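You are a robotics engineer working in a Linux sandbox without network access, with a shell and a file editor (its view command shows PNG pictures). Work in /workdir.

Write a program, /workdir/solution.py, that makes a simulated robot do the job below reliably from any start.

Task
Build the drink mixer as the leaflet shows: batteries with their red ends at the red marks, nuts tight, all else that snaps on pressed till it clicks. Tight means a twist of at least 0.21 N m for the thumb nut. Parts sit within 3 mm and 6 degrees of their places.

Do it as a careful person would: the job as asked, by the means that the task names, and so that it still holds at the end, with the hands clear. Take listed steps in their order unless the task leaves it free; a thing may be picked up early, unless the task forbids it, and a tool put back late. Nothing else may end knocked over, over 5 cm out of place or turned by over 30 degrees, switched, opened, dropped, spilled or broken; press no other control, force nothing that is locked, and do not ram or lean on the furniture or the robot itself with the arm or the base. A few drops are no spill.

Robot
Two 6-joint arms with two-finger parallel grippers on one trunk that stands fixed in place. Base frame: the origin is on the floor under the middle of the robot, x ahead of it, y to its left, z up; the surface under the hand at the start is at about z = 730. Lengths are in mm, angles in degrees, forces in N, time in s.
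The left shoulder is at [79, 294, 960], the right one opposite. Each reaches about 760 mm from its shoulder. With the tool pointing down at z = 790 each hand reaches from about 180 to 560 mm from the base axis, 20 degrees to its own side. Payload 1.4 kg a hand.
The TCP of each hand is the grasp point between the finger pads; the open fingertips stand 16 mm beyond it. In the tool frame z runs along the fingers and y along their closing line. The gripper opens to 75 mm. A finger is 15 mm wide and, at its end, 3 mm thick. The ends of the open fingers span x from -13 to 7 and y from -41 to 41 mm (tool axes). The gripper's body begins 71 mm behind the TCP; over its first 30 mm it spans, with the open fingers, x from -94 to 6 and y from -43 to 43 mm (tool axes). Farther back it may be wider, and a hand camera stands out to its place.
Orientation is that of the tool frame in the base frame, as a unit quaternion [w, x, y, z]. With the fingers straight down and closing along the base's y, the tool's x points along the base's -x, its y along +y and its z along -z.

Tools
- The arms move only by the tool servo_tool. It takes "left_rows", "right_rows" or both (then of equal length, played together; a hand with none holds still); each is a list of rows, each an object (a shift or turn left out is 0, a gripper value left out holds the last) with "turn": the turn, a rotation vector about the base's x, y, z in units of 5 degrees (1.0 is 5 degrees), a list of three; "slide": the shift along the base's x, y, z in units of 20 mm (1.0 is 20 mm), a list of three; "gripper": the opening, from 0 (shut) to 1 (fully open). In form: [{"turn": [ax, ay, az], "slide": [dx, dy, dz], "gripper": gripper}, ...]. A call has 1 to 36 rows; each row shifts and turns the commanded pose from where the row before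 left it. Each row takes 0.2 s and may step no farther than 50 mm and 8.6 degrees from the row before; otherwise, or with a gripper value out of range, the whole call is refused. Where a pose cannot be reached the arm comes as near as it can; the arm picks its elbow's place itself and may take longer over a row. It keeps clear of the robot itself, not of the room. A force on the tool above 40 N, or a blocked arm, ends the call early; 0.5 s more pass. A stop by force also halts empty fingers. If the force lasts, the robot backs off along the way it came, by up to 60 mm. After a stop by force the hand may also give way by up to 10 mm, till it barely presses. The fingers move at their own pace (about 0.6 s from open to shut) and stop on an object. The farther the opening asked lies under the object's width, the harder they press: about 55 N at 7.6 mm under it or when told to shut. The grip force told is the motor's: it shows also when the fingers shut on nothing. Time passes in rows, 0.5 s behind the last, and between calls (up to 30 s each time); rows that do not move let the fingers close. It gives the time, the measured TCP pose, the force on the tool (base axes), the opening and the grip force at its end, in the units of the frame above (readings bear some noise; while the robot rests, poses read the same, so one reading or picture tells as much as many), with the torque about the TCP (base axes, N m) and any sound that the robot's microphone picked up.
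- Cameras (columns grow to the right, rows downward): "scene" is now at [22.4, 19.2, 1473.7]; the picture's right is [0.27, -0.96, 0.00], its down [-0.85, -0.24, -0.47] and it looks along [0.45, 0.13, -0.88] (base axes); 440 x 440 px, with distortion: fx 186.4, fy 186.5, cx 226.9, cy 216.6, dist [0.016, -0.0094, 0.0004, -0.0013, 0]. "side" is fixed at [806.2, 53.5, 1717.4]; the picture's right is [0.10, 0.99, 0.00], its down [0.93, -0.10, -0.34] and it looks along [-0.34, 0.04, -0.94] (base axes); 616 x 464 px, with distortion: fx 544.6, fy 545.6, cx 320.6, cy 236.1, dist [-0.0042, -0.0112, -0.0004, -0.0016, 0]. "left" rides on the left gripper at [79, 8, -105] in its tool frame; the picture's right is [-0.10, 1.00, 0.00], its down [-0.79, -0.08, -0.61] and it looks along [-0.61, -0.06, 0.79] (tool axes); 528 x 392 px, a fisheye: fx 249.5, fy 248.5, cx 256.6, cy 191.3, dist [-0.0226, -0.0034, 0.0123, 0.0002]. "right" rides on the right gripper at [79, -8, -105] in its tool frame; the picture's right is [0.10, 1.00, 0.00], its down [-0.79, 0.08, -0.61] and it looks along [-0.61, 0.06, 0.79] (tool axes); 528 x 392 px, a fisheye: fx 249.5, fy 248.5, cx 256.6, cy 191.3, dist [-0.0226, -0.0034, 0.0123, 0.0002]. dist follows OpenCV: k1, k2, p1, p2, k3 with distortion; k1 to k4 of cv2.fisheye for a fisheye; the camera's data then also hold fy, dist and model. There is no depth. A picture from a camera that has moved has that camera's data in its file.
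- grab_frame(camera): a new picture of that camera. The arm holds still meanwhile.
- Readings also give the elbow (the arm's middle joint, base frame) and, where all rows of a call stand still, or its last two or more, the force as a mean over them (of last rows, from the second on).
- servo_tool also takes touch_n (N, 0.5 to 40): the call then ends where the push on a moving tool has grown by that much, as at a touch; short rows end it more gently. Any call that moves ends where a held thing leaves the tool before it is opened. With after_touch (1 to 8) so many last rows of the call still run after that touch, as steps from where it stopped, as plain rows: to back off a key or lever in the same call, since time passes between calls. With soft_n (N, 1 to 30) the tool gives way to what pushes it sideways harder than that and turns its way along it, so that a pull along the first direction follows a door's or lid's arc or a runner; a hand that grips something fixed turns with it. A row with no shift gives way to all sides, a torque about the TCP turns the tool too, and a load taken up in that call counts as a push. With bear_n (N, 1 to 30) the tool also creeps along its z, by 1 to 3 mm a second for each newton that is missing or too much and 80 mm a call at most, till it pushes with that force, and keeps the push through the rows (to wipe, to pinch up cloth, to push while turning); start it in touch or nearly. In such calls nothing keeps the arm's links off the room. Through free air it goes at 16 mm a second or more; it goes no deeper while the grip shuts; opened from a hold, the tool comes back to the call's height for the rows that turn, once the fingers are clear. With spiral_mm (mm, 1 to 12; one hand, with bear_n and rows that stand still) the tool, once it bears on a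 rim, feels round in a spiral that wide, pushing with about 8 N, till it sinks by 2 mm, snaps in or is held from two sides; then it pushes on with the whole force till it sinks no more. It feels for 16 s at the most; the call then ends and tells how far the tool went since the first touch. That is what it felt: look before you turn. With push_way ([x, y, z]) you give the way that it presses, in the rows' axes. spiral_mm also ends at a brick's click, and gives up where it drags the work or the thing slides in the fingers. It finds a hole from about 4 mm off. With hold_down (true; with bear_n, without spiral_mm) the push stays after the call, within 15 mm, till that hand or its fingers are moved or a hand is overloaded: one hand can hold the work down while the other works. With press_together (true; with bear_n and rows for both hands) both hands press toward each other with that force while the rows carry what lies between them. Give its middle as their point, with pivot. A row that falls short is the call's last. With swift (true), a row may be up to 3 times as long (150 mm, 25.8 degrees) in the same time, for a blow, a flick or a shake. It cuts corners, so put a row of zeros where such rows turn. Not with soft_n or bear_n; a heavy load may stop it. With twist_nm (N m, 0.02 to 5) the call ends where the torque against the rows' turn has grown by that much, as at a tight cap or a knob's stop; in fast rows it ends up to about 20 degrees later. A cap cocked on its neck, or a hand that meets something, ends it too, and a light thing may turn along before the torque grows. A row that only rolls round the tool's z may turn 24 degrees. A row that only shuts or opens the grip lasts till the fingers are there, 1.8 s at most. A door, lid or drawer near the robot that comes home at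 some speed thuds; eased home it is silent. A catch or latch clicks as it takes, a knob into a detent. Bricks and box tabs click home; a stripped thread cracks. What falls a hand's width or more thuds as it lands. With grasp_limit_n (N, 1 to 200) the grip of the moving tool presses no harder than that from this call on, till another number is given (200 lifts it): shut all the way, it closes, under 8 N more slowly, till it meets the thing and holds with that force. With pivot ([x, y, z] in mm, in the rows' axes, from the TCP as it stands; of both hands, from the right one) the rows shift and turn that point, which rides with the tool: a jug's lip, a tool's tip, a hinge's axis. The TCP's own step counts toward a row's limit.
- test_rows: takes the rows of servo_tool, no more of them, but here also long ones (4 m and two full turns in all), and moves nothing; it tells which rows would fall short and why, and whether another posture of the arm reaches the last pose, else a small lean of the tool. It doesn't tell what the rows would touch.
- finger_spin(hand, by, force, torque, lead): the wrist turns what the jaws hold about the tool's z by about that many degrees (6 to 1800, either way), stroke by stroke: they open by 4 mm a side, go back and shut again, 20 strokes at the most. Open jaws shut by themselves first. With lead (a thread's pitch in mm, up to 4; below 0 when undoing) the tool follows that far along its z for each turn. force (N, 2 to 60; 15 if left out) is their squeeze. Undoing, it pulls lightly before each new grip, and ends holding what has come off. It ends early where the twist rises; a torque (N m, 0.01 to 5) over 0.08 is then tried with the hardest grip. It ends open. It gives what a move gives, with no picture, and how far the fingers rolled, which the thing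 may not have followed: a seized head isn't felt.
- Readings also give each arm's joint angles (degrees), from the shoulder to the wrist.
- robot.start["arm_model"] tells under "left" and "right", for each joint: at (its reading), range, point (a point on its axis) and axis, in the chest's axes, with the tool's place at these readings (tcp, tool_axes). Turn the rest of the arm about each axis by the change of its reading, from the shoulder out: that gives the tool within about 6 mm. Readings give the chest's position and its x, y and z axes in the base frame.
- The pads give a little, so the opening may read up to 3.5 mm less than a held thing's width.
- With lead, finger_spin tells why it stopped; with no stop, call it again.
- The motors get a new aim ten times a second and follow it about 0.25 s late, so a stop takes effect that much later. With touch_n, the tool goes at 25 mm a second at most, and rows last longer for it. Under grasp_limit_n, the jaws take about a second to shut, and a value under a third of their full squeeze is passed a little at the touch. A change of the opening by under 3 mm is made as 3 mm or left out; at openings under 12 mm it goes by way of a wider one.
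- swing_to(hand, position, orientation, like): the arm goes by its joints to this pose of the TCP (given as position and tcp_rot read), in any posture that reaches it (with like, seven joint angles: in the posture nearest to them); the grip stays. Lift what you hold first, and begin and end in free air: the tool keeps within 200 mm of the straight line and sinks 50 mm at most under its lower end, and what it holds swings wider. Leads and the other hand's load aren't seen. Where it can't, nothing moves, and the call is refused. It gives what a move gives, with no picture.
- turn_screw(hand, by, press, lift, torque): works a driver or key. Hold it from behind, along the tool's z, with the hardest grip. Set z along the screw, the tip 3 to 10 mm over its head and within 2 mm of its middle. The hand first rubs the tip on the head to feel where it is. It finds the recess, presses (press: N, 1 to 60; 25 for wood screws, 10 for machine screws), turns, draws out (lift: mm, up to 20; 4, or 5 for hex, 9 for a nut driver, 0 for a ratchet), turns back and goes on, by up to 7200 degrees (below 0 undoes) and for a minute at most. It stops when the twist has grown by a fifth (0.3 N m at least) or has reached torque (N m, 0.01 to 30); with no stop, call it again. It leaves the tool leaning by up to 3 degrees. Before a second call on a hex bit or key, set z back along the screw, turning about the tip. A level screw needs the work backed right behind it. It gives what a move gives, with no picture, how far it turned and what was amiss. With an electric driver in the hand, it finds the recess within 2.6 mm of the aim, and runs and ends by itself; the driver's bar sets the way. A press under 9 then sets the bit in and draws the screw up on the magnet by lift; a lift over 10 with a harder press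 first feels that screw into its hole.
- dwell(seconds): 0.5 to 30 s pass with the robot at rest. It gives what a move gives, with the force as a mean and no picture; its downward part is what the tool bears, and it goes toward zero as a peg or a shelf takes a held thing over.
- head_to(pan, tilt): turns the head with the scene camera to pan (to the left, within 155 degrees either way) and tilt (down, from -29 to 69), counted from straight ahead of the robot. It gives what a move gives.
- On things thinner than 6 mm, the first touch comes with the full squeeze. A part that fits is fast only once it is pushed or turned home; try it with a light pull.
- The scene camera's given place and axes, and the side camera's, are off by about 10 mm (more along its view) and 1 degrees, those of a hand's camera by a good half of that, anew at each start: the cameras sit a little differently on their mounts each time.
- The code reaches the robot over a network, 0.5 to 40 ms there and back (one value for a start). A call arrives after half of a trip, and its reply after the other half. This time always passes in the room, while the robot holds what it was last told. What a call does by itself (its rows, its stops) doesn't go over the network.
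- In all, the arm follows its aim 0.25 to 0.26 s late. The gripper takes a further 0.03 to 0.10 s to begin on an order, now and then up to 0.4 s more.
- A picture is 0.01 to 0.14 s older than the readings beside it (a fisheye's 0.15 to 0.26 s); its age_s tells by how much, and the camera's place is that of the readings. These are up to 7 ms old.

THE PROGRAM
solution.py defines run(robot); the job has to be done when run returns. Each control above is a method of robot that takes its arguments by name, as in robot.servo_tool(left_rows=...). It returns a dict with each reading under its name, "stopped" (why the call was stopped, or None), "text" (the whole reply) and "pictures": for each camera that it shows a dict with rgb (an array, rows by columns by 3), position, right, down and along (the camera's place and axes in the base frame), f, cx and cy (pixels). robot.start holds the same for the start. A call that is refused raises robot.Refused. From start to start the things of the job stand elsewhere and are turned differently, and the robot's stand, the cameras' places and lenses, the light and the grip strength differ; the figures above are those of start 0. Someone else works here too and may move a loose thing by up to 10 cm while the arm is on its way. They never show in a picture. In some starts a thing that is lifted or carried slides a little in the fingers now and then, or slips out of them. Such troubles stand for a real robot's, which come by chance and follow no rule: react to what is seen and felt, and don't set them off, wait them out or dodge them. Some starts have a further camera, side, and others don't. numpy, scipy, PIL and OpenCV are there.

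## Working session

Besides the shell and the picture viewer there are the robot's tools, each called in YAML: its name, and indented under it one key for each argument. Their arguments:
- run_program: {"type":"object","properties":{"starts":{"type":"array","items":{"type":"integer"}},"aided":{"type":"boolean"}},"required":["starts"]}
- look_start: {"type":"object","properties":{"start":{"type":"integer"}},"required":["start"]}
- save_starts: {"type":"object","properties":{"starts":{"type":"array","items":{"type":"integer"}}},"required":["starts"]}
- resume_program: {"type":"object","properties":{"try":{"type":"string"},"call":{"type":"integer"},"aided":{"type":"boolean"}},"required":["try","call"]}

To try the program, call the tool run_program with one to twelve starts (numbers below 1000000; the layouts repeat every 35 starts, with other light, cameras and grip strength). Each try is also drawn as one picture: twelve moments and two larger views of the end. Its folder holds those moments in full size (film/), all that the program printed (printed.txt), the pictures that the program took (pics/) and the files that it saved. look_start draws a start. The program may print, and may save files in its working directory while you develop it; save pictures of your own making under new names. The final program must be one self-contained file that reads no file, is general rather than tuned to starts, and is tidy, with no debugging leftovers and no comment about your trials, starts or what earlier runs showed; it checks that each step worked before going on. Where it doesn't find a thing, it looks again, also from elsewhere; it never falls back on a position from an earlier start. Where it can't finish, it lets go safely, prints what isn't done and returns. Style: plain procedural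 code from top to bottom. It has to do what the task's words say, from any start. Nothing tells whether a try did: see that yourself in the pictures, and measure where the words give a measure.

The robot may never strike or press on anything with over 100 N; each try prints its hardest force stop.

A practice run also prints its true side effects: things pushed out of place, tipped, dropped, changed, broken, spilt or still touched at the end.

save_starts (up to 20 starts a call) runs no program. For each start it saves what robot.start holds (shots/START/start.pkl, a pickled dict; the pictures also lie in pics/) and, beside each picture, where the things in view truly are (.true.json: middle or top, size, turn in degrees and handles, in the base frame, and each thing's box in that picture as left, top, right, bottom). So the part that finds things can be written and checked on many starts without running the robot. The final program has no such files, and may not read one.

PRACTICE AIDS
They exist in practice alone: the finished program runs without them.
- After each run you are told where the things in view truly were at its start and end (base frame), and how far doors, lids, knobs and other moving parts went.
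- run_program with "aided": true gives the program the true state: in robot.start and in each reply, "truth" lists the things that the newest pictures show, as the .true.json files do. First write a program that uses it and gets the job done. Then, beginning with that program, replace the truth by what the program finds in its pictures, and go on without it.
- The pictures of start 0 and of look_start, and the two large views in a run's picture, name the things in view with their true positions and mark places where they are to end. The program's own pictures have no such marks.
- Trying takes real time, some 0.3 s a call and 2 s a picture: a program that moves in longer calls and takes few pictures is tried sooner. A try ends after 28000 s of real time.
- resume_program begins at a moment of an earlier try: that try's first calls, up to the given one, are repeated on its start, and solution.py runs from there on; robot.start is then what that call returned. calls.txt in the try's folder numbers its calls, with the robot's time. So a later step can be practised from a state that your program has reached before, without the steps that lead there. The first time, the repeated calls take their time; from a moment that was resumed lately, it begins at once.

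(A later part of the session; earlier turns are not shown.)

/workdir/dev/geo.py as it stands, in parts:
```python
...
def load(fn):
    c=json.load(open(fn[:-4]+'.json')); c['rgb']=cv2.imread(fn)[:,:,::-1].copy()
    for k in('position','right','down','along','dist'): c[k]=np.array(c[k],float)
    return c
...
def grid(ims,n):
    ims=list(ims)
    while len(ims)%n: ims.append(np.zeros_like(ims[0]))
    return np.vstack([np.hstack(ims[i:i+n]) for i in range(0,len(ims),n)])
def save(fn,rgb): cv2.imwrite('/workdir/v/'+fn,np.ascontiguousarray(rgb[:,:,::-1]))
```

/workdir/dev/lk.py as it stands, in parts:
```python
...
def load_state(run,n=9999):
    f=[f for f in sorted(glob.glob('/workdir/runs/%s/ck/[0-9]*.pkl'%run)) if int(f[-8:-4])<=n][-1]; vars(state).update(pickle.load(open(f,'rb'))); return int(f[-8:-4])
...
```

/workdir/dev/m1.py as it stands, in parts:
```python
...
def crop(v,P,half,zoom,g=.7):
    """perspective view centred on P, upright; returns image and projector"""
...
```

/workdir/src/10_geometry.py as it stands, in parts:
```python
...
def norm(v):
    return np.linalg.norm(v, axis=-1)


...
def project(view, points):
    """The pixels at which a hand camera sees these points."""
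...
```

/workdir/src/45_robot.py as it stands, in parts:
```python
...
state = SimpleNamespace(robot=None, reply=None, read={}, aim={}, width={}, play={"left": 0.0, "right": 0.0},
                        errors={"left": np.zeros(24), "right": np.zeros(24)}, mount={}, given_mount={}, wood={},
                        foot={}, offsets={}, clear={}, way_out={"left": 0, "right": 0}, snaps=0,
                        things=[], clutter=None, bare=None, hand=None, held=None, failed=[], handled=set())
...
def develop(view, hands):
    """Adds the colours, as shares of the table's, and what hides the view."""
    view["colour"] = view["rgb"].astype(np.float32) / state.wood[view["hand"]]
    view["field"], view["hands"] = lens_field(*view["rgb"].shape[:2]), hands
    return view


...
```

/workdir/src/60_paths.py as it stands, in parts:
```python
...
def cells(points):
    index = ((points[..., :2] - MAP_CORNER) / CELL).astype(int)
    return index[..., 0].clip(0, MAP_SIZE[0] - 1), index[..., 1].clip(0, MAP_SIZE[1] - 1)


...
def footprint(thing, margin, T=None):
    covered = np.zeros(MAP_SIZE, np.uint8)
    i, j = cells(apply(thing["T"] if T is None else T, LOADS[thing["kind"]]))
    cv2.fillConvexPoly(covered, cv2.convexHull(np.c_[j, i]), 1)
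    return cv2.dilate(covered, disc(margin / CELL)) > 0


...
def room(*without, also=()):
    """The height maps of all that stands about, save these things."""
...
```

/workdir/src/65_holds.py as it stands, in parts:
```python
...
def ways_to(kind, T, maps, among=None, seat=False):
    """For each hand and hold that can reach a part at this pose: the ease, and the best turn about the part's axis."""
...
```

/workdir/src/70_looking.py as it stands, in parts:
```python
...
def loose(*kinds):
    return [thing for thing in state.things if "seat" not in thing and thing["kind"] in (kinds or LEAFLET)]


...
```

View /workdir/v/a.png

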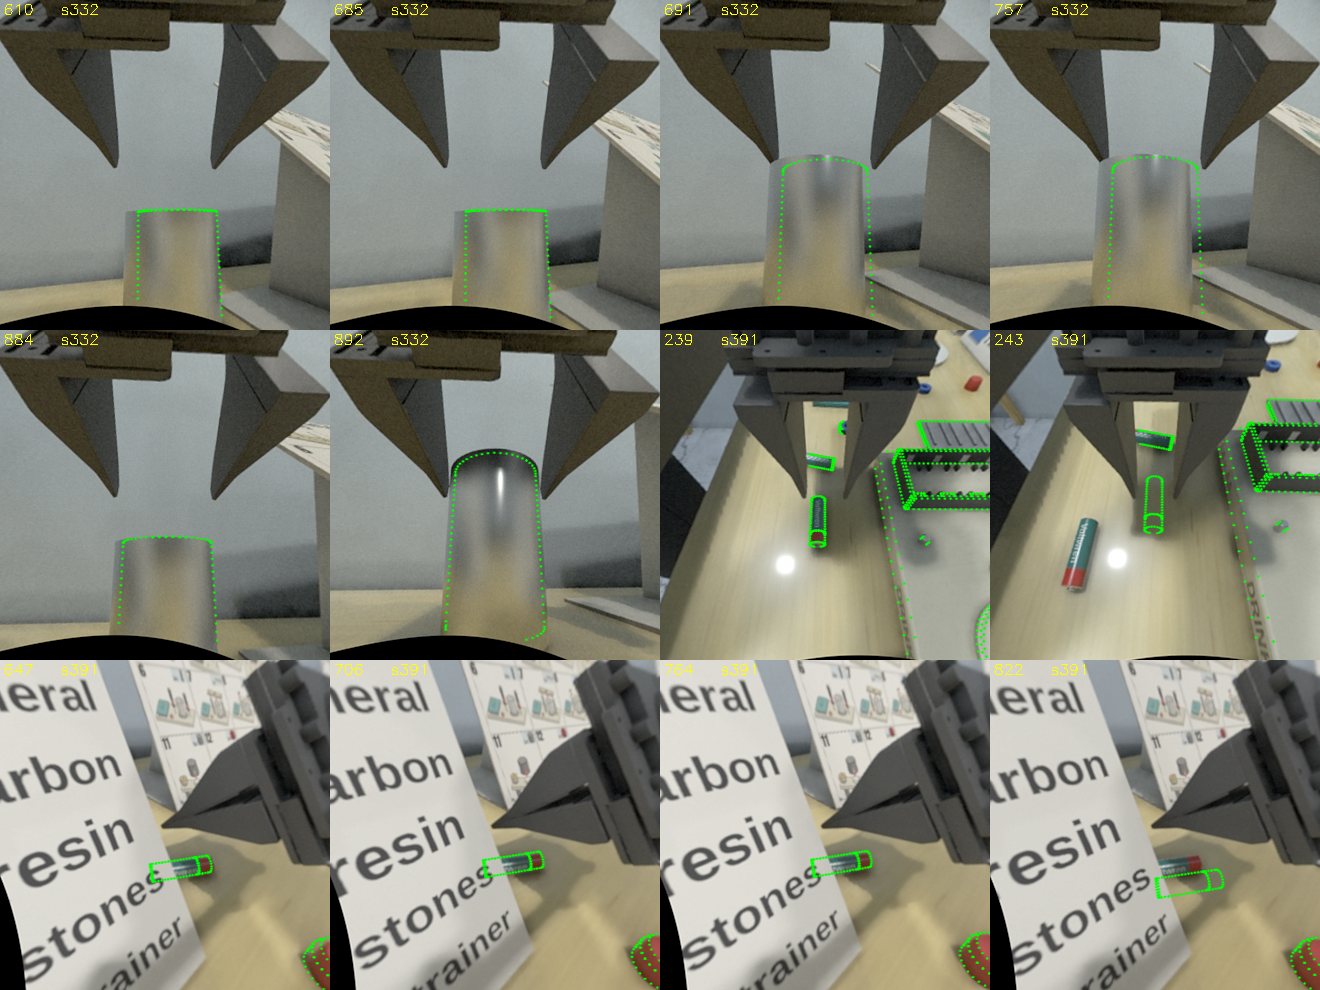

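```bash
cd /workdir && cat src/60_paths.py src/65_holds.py; ls runs/047_start330/ck runs/047_start330/pics | head -60 | tr '\n' ' '
```

```text
# ---------------------------------------------------------------- keeping clear
# The room is a map of heights. Each margin has its own copy, widened and raised by that much.

CELL, MAP_CORNER, MAP_SIZE = 2.0, np.array([-40.0, -800.0]), (520, 800)
MARGINS = (0, 2, 4, 7, 10, 15, 22)
TIP = surface(finger(1, 0)[:1], 4)
FINGER = surface(finger(1, 0)[1:], 7)
FINGER = FINGER[FINGER[:, 2] < -6]
HAND_BODY = np.vstack([surface(PALM[:1] + CAMERA, 8), surface(PALM[1:], 12)])
MOTOR = surface(WRIST_MOTOR, 9)
SIGHT = np.linspace([79, 0, -105], [12, 0, -8], 40)
BALL = surface([drum(-20, 20, 36)], 22)
LOADS = {kind: surface(shape, 7) for kind, shape in SHAPES.items()}


def cells(points):
    index = ((points[..., :2] - MAP_CORNER) / CELL).astype(int)
    return index[..., 0].clip(0, MAP_SIZE[0] - 1), index[..., 1].clip(0, MAP_SIZE[1] - 1)


def disc(radius):
    steps = np.arange(-int(radius), int(radius) + 1)
    return (np.hypot(steps[:, None], steps) <= radius + 0.01).astype(np.uint8)


def robot_heights():
    """The robot's own beam and shoulders; the arms keep off them by their readings, so these errors are added."""
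    x, y = MAP_CORNER[:, None, None] + CELL * np.indices(MAP_SIZE)
    reads = [(hand, pose([260, side, 780], pointing(0, 0))) for hand in SIDE for side in (0, 250 * SIDE[hand])]
    off = np.max([apply(true_flange(hand, T, state.errors[hand], 0), [0, 0, -80]) - apply(T, [0, 0, -80]) for hand, T in reads], 0)
    beam = (860 + off[2]) * ((x < 164 + off[0]) & (np.abs(y) < 430))
    return np.maximum(beam, 1030 * (np.hypot(x - 60, np.abs(y) - 300) < 55)).astype(np.float32)


def map_clutter(views):
    """The heights of all that is not a known thing, and where the table top is bare.
    Space is free where pictures look through it at the table or at a known thing, or where only known things hide it."""
    x, y = (corner + 2 * CELL * (np.arange(size // 2) + 0.5) for corner, size in zip(MAP_CORNER, MAP_SIZE))
    sights = []
    for view in views:
        wood = cv2.erode(is_wood(view).astype(np.uint8), np.ones((2, 2)))
        sight = np.where(np.isfinite(view["depth"]), view["depth"] + 4, np.where(wood, 1e4, -1))
        sights.append(sight.astype(np.float32) * view["field"] * view["clear"])
    heights = np.full((len(x), len(y)), TABLE + 280, np.float32)
    for z in TABLE + np.array([160, 130, 100, 80, 60, 45, 32, 22, 14, 7, 0]):
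        sight, away = np.swapaxes([laid_out(view, sight, x, y, z) for view, sight in zip(views, sights)], 0, 1)
        heights[((sight > away).sum(0) >= 2) | ((sight > 0).sum(0) >= 3 + 1.5 * (sight < 0).sum(0))] = z
    heights = cv2.resize(ndimage.median_filter(heights, 3), MAP_SIZE[::-1], interpolation=cv2.INTER_NEAREST)
    for thing in state.things:
        heights[footprint(thing, 2)] = TABLE
    bare = cv2.morphologyEx((heights == TABLE).astype(np.uint8), cv2.MORPH_OPEN, disc(4))
    edge = ndimage.median_filter(bare.argmax(0), 151).clip(None, 170)
    heights[np.arange(MAP_SIZE[0])[:, None] < edge + 3] = TABLE
    heights[(heights < TABLE + 25) & (cv2.dilate(robot_heights(), disc(12)) > 0)] = TABLE
    return np.maximum(heights, robot_heights()), (bare > 0) & (np.arange(MAP_SIZE[0])[:, None] > edge)


def footprint(thing, margin, T=None):
    covered = np.zeros(MAP_SIZE, np.uint8)
    i, j = cells(apply(thing["T"] if T is None else T, LOADS[thing["kind"]]))
    cv2.fillConvexPoly(covered, cv2.convexHull(np.c_[j, i]), 1)
    return cv2.dilate(covered, disc(margin / CELL)) > 0


def all_but(*without):
    return [thing for thing in state.things if not any(thing is other for other in without)]


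def grounded(kind, T):
    """This pose, raised if the part would reach into the table."""
    return raised(T, max(0, TABLE + 0.3 - apply(T, LOADS[kind])[:, 2].min()) if kind != "base" else 0)


def room(*without, also=()):
    """The height maps of all that stands about, save these things."""
    heights = state.clutter.copy()
    for thing in [*all_but(*without), *also]:
        points = apply(thing["T"], SKINS[thing["kind"]])
        np.maximum.at(heights, cells(points), points[:, 2].astype(np.float32))
    return np.array([cv2.dilate(heights, disc(margin / CELL)) + 0.7 * margin for margin in MARGINS])


def joints(hand, T):
    """The true joint angles for a true pose."""
    return inverse(hand, inv(state.foot[hand]) @ T)


def elbow_bend(hand, q):
    return q[2] - state.offsets[hand][2]


def joint_slack(hand, q):
    """How many degrees the joints have left; the elbow is kept from going straight."""
    return min(joint_room(q - state.offsets[hand]), elbow_bend(hand, q) - 27)


def arm(hand, q):
    """The tool's pose and points along the middle of the arm, from the elbow to the fingers."""
    T, places, axes = forward(hand, q)
    hand_points = apply(T, [(-44, 0, -120), (-60, 0, -75), (-10, 30, -75), (-10, -30, -75), (-10, 0, -20), (80, 0, -105)])
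    spine = np.vstack([np.linspace(places[2], places[3], 6), places[4], apply(T, [-44, 0, -205]), places[4] + 60 * SIDE[hand] * axes[4], hand_points])
    return state.foot[hand] @ T, apply(state.foot[hand], spine)


def margin_of(maps, points):
    i, j = cells(points)
    passed = (points[:, 2] > maps[:, i, j]).all(1)
    return MARGINS[passed.sum() - 1] if passed[0] else -1


def clearances(hand, q, width, maps):
    """How far the fingertips, and how far the rest of the arm, keep from the room."""
    T, spine = arm(hand, q)
    tips, fingers = (apply(T, np.vstack([half + [0, width / 2, 0], half * [1, -1, 1] - [0, width / 2, 0]])) for half in (TIP, FINGER))
    outward, up = unit(spine[8] - spine[6]), unit(spine[5] - spine[6])
    motor = apply(pose(spine[6], np.c_[up, np.cross(outward, up), outward]), MOTOR)
    rest = np.vstack([fingers, apply(T, HAND_BODY), motor, (spine[3:8, None] + BALL).reshape(-1, 3)])
    return margin_of(maps, tips) if tips[:, 2].min() > TABLE else -1, min(margin_of(maps, rest), 2 * (rest[:, 2].min() - TABLE))


def clearance(hand, q, width, maps, load, other):
    """How far the arm, and the points of its load, keep from the room and from the other arm's spine."""
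    T, spine = arm(hand, q)
    ends = apply(T, np.vstack([[0, 0, 16]] + ([] if load is None else [load])))
    return min(*clearances(hand, q, width, maps), margin_of(maps, ends), ends[:, 2].min() - TABLE, norm(spine[:, None] - other).min() - 95)


def spine_of(hand):
    return arm(hand, joints(hand, tool(hand)))[1]


def swing(hand, first, last):
    """Joint angles on the straight way between two postures, about 15 mm of the hand's travel apart."""
    return np.linspace(first, last, math.ceil(norm((last - first) * [9, 8, 7, 4, 3, 2]) / 15) + 2)


def route(hand, goal, maps, width, load):
    """Postures that lead to the goal well clear of everything, or None."""
    start, other = tool(hand), spine_of(OTHER[hand])
    ends = [joints(hand, start), joints(hand, goal)]
    limits = JOINT_LOW + state.offsets[hand] + [3, 3, 10, 3, 3, 3], JOINT_HIGH + state.offsets[hand] - 3
    tight = [(T[:3, 3], clearance(hand, q, width, maps, load, other)) for T, q in zip((start, goal), ends)]
    homes = [pose([x, y * SIDE[hand], z], pointing(0, tilt)) for x, y, z, tilt in
             ((300, 300, 1010, 0), (380, 150, 1050, 25), (420, 300, 1080, 35), (380, 450, 1040, 20))]
    for T in (start, goal):
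        back = -rot([0, 0, bearing(hand, T[:3, 3])])[:, 0]
        steps = [UP * up + back * inward for up, inward in ((50, 0), (110, 0), (110, 70), (190, 30), (190, 130), (20, 90), (280, 110))]
        homes += [shifted(T, step) for step in steps + [-70 * T[:3, 2]]]
    stops = ends + [joints(hand, T).clip(*limits) for T in homes]
    lengths = np.array([[len(swing(hand, a, b)) + 3.0 for b in stops] for a in stops])
    for margin in (22, 15, 10, 4):
        costs, checked = lengths.copy(), set()
        while True:
            total, before = sparse.csgraph.dijkstra(costs, indices=1, return_predecessors=True)
            if total[0] > 1e5:
                break
            chain = [0]
            while chain[-1] != 1:
                chain.append(before[chain[-1]])
            for a, b in zip(chain, chain[1:]):
                if (a, b) not in checked and not all(
                        clearance(hand, q, width, maps, load, other) >=
                        min([margin] + [max(0, norm(arm(hand, q)[0][:3, 3] - at) - 25) / 4 + least - 3 for at, least in tight])
                        for q in swing(hand, stops[a], stops[b])):
                    costs[a, b] = costs[b, a] = 1e6
                    break
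                checked.add((a, b))
            else:
                return [stops[k] for k in chain]
    return None


def back_out(hand):
    """Takes the hand straight up to where it last came in from free air."""
    relax(hand)
    rise = state.way_out[hand] - tool(hand)[2, 3]
    if rise > 6:
        follow(hand, [raised(tool(hand), rise)], 10)
    state.way_out[hand] = 0


def withdraw(hand, maps):
    """Feels a short way out of a tight spot, upward or back along the fingers, whichever leaves more room."""
    T = tool(hand)
    ways = [[shifted(T, way * length) for length in (10, 25, 40, 60)] for way in (UP, unit(UP - T[:3, 2]), -T[:3, 2])]
    best = max(ways, key=lambda way: sum(sum(clearances(hand, joints(hand, step), state.width[hand], maps)) for step in way))
    follow(hand, best, 10, touch_n=8)


def travel(hand, goal, maps=None):
    """Takes the hand, and what it holds, through free air to the goal."""
    back_out(hand)
    held = state.held if hand == state.hand else None
    load = held and apply(inv(held["G"]), LOADS[held["kind"]])
    maps = room(held) if maps is None else maps
    for _ in range(4):
        stops = route(hand, goal, maps, state.width[hand], load)
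        if stops is None:
            withdraw(hand, maps)
            continue
        rows, last = [], state.read[hand]
        for first, then in zip(stops, stops[1:]):
            path = [as_read(hand, arm(hand, q)[0]) for q in swing(hand, first, then)[::-2][::-1]]
            rows += rows_along(last, path, 40) + [{}]
            last = path[-1]
        servo(hand, rows + [{}] * 3)
        state.aim[hand] = state.read[hand]
        if state.reply["stopped"]:
            raise Trouble("stopped on the way")
        if norm(gap(tool(hand), goal)[0]) < 15:
            state.way_out[hand] = goal[2, 3]
            return
    raise Trouble("no clear way")


def park(hand):
    if norm(gap(tool(hand), mirrored(hand, *PARK))[0]) > 30:
        travel(hand, mirrored(hand, *PARK))


def work_with(hand, width):
    """Parks the other hand and sets this one's empty fingers, where they have room, to a width."""
    park(OTHER[hand])
    back_out(hand)
    state.hand, maps, q = hand, room(), joints(hand, tool(hand))
    if min(min(clearances(hand, q, passed, maps)) for passed in np.linspace(state.width[hand], width, 6)) < 4:
        park(hand)
    jaws(hand, width)
# ---------------------------------------------------------------- ways to hold and to seat the parts

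ANY_TURN = range(0, 360, 15)
TILTS = (-40, -30, -20, -10, 0, 10, 20, 28, 35, 42, 48, 52)


def hold(point, width, depth, tilt, heading=0, frame=np.eye(3), seats=True, past=9, risk=0):
    """A way to hold a part: the tool's pose in the part's frame. The fingers reach so deep below the point or, from the side, so far past it."""
    R = pointing(0, tilt)
    outline = np.array([(6, 0, -60), (6, 0, 16), (-7, 0, 16), (-19, 0, 0), (-38, 0, -22)]) @ R.T
    level = outline[:, 2].min() + depth
    cuts = [a + (b - a) * (level - a[2]) / (b[2] - a[2]) for a, b in zip(outline, outline[1:]) if (a[2] - level) * (b[2] - level) < 0]
    pinch = (cuts[0] + cuts[-1]) / 2 @ R if tilt < 60 else np.array([-1.5, 0, 16 - past])
    R = frame @ pointing(heading, tilt)
    return {"G": pose(point - R @ pinch, R), "pinch": pinch, "width": width, "tilt": abs(tilt), "seats": seats, "risk": risk}


HOLDS = {
    "base": [hold((-86, y, 37), 58, 7, tilt, heading) for y in (-30, 0, 30) for tilt in TILTS[3:] for heading in (90, -90)],
    "battery": [hold((0, 0, -0.3), 13.7, 4, tilt, heading, LYING.T) for heading in (0, 180) for tilt in (-42, -32, -22, -10, 0, 10, 22, 32, 42, 48, 52)]
               + [hold((0, 0, 0), 49, 4, tilt, heading, LYING.T, False) for heading in (90, -90) for tilt in TILTS],
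    "knob": [hold((0, 0, 8), 20.8, 5, tilt) for tilt in TILTS] + [hold((0, 0, 10), 20.8, 3.5, 55), hold((7, 0, 8), 20.8, 5, -38, seats=False)],
    "cover": [hold((0, 0, 14), width, 5, tilt, heading) for width, heading in ((11.2, 90), (42, 0)) for tilt in TILTS],
    "dish": [hold((0, y, 9), 2, 3.5, tilt) for y in (-29.2, 29.2) for tilt in (*TILTS[3:], 54)],
    "beaker": [hold((0, 0, 84), 58, 5, tilt, risk=15 * (tilt < 20)) for tilt in (*TILTS, 57, 63, 69, 75, 80)],
    "sleeve": [hold((0, 0, z), 17.4, 12, tilt) for z in (75, 95) for tilt in (*TILTS[3:], 57, 63, 69, 75, 81)]
              + [hold((0, 0, 85), 17.4, 12, tilt, seats=False, past=4.5) for tilt in (63, 72, 81)],
    "bridge": [hold((x, 0, 7), 43.6, 5, tilt) for x in (-30, 0, 30) for tilt in TILTS]
              + [hold((x, 0, 9), 56.5, 3.5, tilt, 90, seats=False) for x in (-39.5, 39.5) for tilt in TILTS[4:]],
    "ring": [hold((0, 0, 4.8), 21.2, 3.3, tilt) for tilt in TILTS],
    "nut": [hold((0, 0, 8), 27.2, 5, tilt) for tilt in TILTS] + [hold((7, 0, 8), 27.2, 5, -38, seats=False)],
    "whisk": [hold((0, 0, 106), 28.6, 4, tilt) for tilt in (*TILTS, 57, 63, 69, 75)]
             + [hold((-7.5, 0, 100.7), 20, 4, 0, heading, LYING.T, False) for heading in (90, -90)],
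    "motor": [hold((0, 0, 28), 39.2, 8, tilt) for tilt in TILTS] + [hold((0, 0, 34), 39.2, 5, tilt) for tilt in (57, 62)],
    "cap": [hold((0, 0, 20), 47.8, 8, tilt) for tilt in TILTS] + [hold((0, 0, 24), 47.8, 5, 57), hold((-3, 0, 26), 47.8, 3.5, 61)],
}
TURNS = {"base": (0,), "battery": (0,), "cover": (0, 180), "bridge": (0, 180)}
PICK_LIFT = {"sleeve": 90, "motor": 50, "cap": 50}
HOVER = 22
ROOM_TO_OPEN = 14


def fitting(places, entry, steepest=75, snaps=False, spare=8, R=np.eye(3)):
    """How a part goes on: its seats on the base, how far above them it meets its guide, the most the
    fingers may tilt, whether it snaps, and how much wider the fingers may open there."""
    return SimpleNamespace(seats=[pose(place, R) for place in places], entry=entry, steepest=steepest, snaps=snaps, spare=spare)


LEAFLET = {
    "battery": fitting([(-86, y, 31) for y in SLOTS], 16.5, 32, True, 3.5, LYING),
    "knob": fitting([(-26, -50, 24.5)], 8.5, 35, True),
    "cover": fitting([(-86, 0, 38)], 5, 35, True, 10),
    "dish": fitting([(50, 0, 24)], 4),
    "beaker": fitting([(50, 0, 29)], 7.5, spare=13),
    "sleeve": fitting([(-4, 0, 24), (104, 0, 24)], 146, 48),
    "bridge": fitting([(50, 0, 138)], 32),
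    "ring": fitting([(-4, 0, 150), (104, 0, 150)], 20),
    "nut": fitting([(-4, 0, 166), (104, 0, 166)], 4),
    "whisk": fitting([(50, 0, 50)], 100, 52),
    "motor": fitting([(50, 0, 150)], 12, 28, True),
    "cap": fitting([(50, 0, 162)], 28, 28, True),
}


def ease(hand, T, width, maps, lift, seat=False):
    """How comfortably the hand comes straight down to this pose; below 0 if it cannot. A seat has room for the fingertips."""
    if reach(hand, T[:3, 3]) > 790:
        return -1
    postures = [joints(hand, T)]
    if joint_slack(hand, postures[0]) < 2:
        return -1
    postures.append(joints(hand, raised(T, lift)))
    slack = min(joint_slack(hand, q) for q in postures)
    if slack < 2:
        return -1
    postures += [joints(hand, raised(T, up)) for up in np.arange(20, lift - 10, 25)]
    tips, rest = 22, 22
    for q in postures:
        tips, rest = np.minimum((tips, rest), clearances(hand, q, width, maps))
        if (tips < 0 and not seat) or rest < 2:
            return -1
    tilt = tilt_of(T @ pose(R=DOWN))
    space = min(rest, 15) - 2 * max(7 - rest, 0) + 0.8 * min(tips, 7) + 0.6 * min(slack, 16)
    bend = min(elbow_bend(hand, q) for q in postures)
    space -= 3 * max(0, 34 - bend) + (max(0, 42 - bend) if seat else 7 * (margin_of(maps, apply(T, SIGHT)) < 0))
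    return max(12 + space - 0.1 * tilt - 0.1 * max(tilt - 30, 0) - 25 * min(abs(T[2, 1]), 0.2), 0)


def lift_at(kind, T):
    """How far straight up a part is taken from this pose to be free, also of a guide that it sits on."""
    seats = [the_base()["T"] @ seat for seat in LEAFLET[kind].seats] if kind in LEAFLET else []
    guides = [seat[2, 3] + LEAFLET[kind].entry + HOVER - T[2, 3] for seat in seats if norm(gap(seat, T)[0][:2]) < 9 and T[2, 3] > seat[2, 3] - 9]
    return max([PICK_LIFT.get(kind, 45)] + guides)


def ways_to(kind, T, maps, among=None, seat=False):
    """For each hand and hold that can reach a part at this pose: the ease, and the best turn about the part's axis."""
    lift, spare = (LEAFLET[kind].entry + HOVER, LEAFLET[kind].spare) if seat else (lift_at(kind, T), ROOM_TO_OPEN)
    T, ways = grounded(kind, T), {}
    for hand, n in [(hand, n) for hand in SIDE for n in range(len(HOLDS[kind]))] if among is None else among:
        grip = HOLDS[kind][n]
        if not seat or (grip["seats"] and grip["tilt"] <= LEAFLET[kind].steepest):
            widths = [min(grip["width"] + spare, 75)] + [grip["width"]] * (kind == "battery" and not seat)
            level = [turn for turn in TURNS.get(kind, ANY_TURN) if abs((T @ yawed(turn) @ grip["G"])[2, 1]) < 0.3]
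            best = max(((min(ease(hand, T @ yawed(turn) @ grip["G"], width, maps, lift, seat) for width in widths), turn) for turn in level), default=[-1])
            if best[0] >= 0:
                ways[hand, n] = best
    return ways
runs/047_start330/ck: 0054.pkl 0111.pkl 0144.pkl 0185.pkl 0220.pkl 0266.pkl 0308.pkl 0351.pkl 0406.pkl 0458.pkl 0510.pkl views0054.pkl views0111.pkl views0406.pkl views0458.pkl views0510.pkl  runs/047_start330/pics: 000_left.json 000_left.png 000_right.json 000_right.png 000_scene.json 000_scene.png 000_side.json 000_side.png 007_left.json 007_left.png 009_left.json 009_left.png 012_left.json 012_left.png 014_left.json 014_left.png 017_left.json 017_left.png 019_left.json 019_left.png 022_left.json 022_left.png 024_left.json 024_left.png 027_left.json 027_left.png 029_left.json 029_left.png 031_left.json 031_left.png 034_left.json 034_left.png 037_right.json 037_right.png 040_right.json 040_right.png 042_right.json 042_right.png 044_right.json 044_right.png 047_right.json 
```

View /workdir/runs/047_start330/film.png

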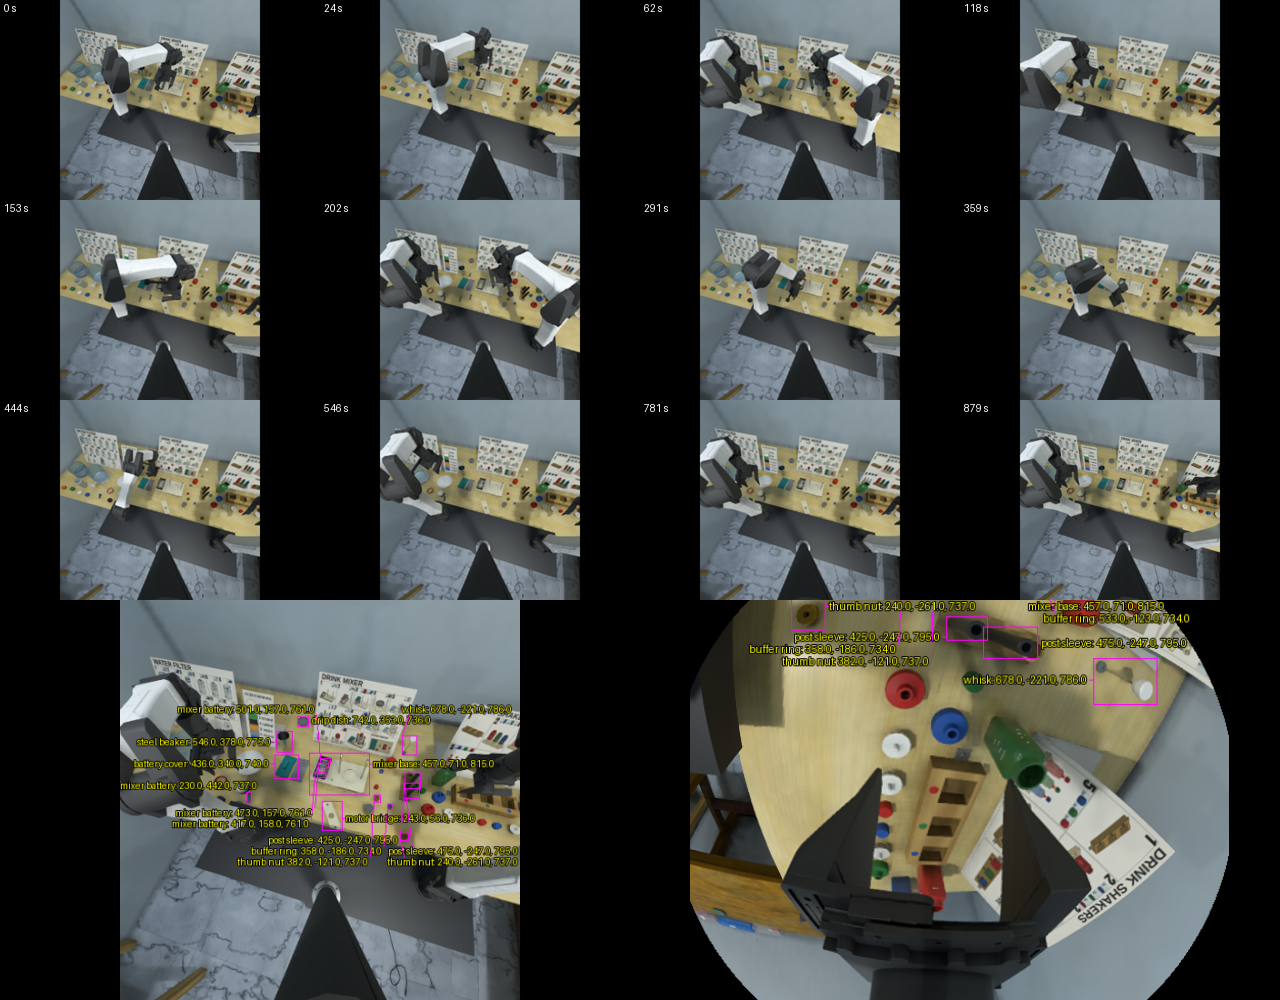

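```bash
cd /workdir && cat dev/sv.py | head -40; cat > /tmp/c330.py <<'E'
exec(open('/workdir/dev/lk.py').read().split("if __name__")[0])
load_state('047_start330',406)
b=loose('battery')[0]; print(b['T'].round(2))
i,j=cells(b['T'][:3,3]); H=state.clutter[i-60:i+60,j-60:j+60]
im=cv2.applyColorMap(((H-730)*3).clip(0,255).astype(np.uint8),cv2.COLORMAP_JET)[:,:,::-1].copy()
im[footprint(b,0)[i-60:i+60,j-60:j+60]]=255
im=cv2.resize(im[::-1,::-1],(480,480),interpolation=cv2.INTER_NEAREST)
views=pickle.load(open('/workdir/runs/047_start330/ck/views0406.pkl','rb'))
ims=[im]
for v in views:
    v=develop(v,v['hands'])
    p=project(v,b['T'][None,:3,3]) if 'project' in globals() else None
    if norm(v['tool'][:2,3]-b['T'][:2,3])<330:
        c,pr=crop(v,b['T'][:3,3],100,2.4,.65); ims.append(cv2.resize(c,(480,480)))
save('a.png',grid(ims[:6],3))
maps=room(b)
print(ways_to('battery',b['T'],maps))
free=np.zeros_like(maps)+730
print(ways_to('battery',b['T'],free))
E
python /tmp/c330.py
```

```text
# usage: sv.py run kind first last [half] : crops of the shots around the TCP
import sys
exec(open('/workdir/dev/lib.py').read())
src=open('/workdir/dev/m1.py').read().split('\n',2)[2]; exec(src)
def sheet(run,sel=None,half=45,size=330,n=4,out='a.png',dots=True):
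    S=pickle.load(open('/workdir/runs/%s/shots.pkl'%run,'rb')); ims=[]
    for i,(tag,v,things) in enumerate(S):
        if sel is not None and i not in sel: continue
        v=dict(v); state.wood={v['hand']:np.ones(3,np.float32)}; develop(v,v['hands'])
        P=v.get('aim',apply(v['tool'],[0,0,18])); im,pr=crop(v,P,half,size/2/half,.65); im=cv2.resize(im,(size,size))
        if dots:
          for t in things:
            if norm(t['T'][:3,3]-P)<260:
                pts,_=shown_edges(SHAPES[t['kind']],t['T'],v,[(SHAPES[o['kind']],o['T']) for o in things if o is not t and norm(o['T'][:3,3]-P)<260]+v['hands'])
                if len(pts): draw(im,pr,pts)
        cv2.putText(im,'%d %s'%(i,tag),(3,14),0,.5,(255,255,0),1); ims.append(im)
    save(out,grid(ims,n)); print(len(S),[s[0] for s in S])
if __name__=='__main__':
    a=sys.argv; sheet(a[1],eval(a[2]) if len(a)>2 else None,*map(int,a[3:]))
[[  0.01  -0.35   0.94 231.26]
 [  0.     0.94   0.35 446.13]
 [ -1.    -0.     0.01 735.2 ]
 [  0.     0.     0.     1.  ]]
{}
{('left', 0): (np.float64(20.53595915302947), 0), ('left', 1): (np.float64(38.89885887863266), 0), ('left', 2): (np.float64(40.04360128998335), 0), ('left', 3): (np.float64(41.243599133014236), 0), ('left', 4): (np.float64(42.133022272594545), 0), ('left', 5): (np.float64(41.13308345244214), 0), ('left', 6): (np.float64(39.933085295541446), 0), ('left', 7): (np.float64(33.33125067114985), 0), ('left', 22): (np.float64(31.333535260659897), 0), ('left', 23): (np.float64(38.952630503551994), 0), ('left', 24): (np.float64(39.95549287921577), 0), ('left', 25): (np.float64(40.95471783707644), 0), ('left', 26): (np.float64(41.903572517365106), 0), ('left', 27): (np.float64(40.96005219834774), 0), ('left', 28): (np.float64(39.96083333911061), 0), ('left', 29): (np.float64(39.16106470663736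), 0), ('left', 30): (np.float64(37.963475849344256), 0), ('left', 31): (np.float64(36.56364525280211), 0), ('left', 32): (np.float64(35.363757375014025), 0), ('left', 33): (np.float64(32.1047088705025), 0), ('left', 34): (np.float64(31.74774969371024), 0), ('left', 35): (np.float64(38.96110438077876), 0), ('left', 36): (np.float64(39.96083333911061), 0), ('left', 37): (np.float64(40.96005219834774), 0), ('left', 38): (np.float64(41.903572517365106), 0), ('left', 39): (np.float64(38.08006586275972), 0), ('left', 40): (np.float64(31.98431301882529), 0)}
```

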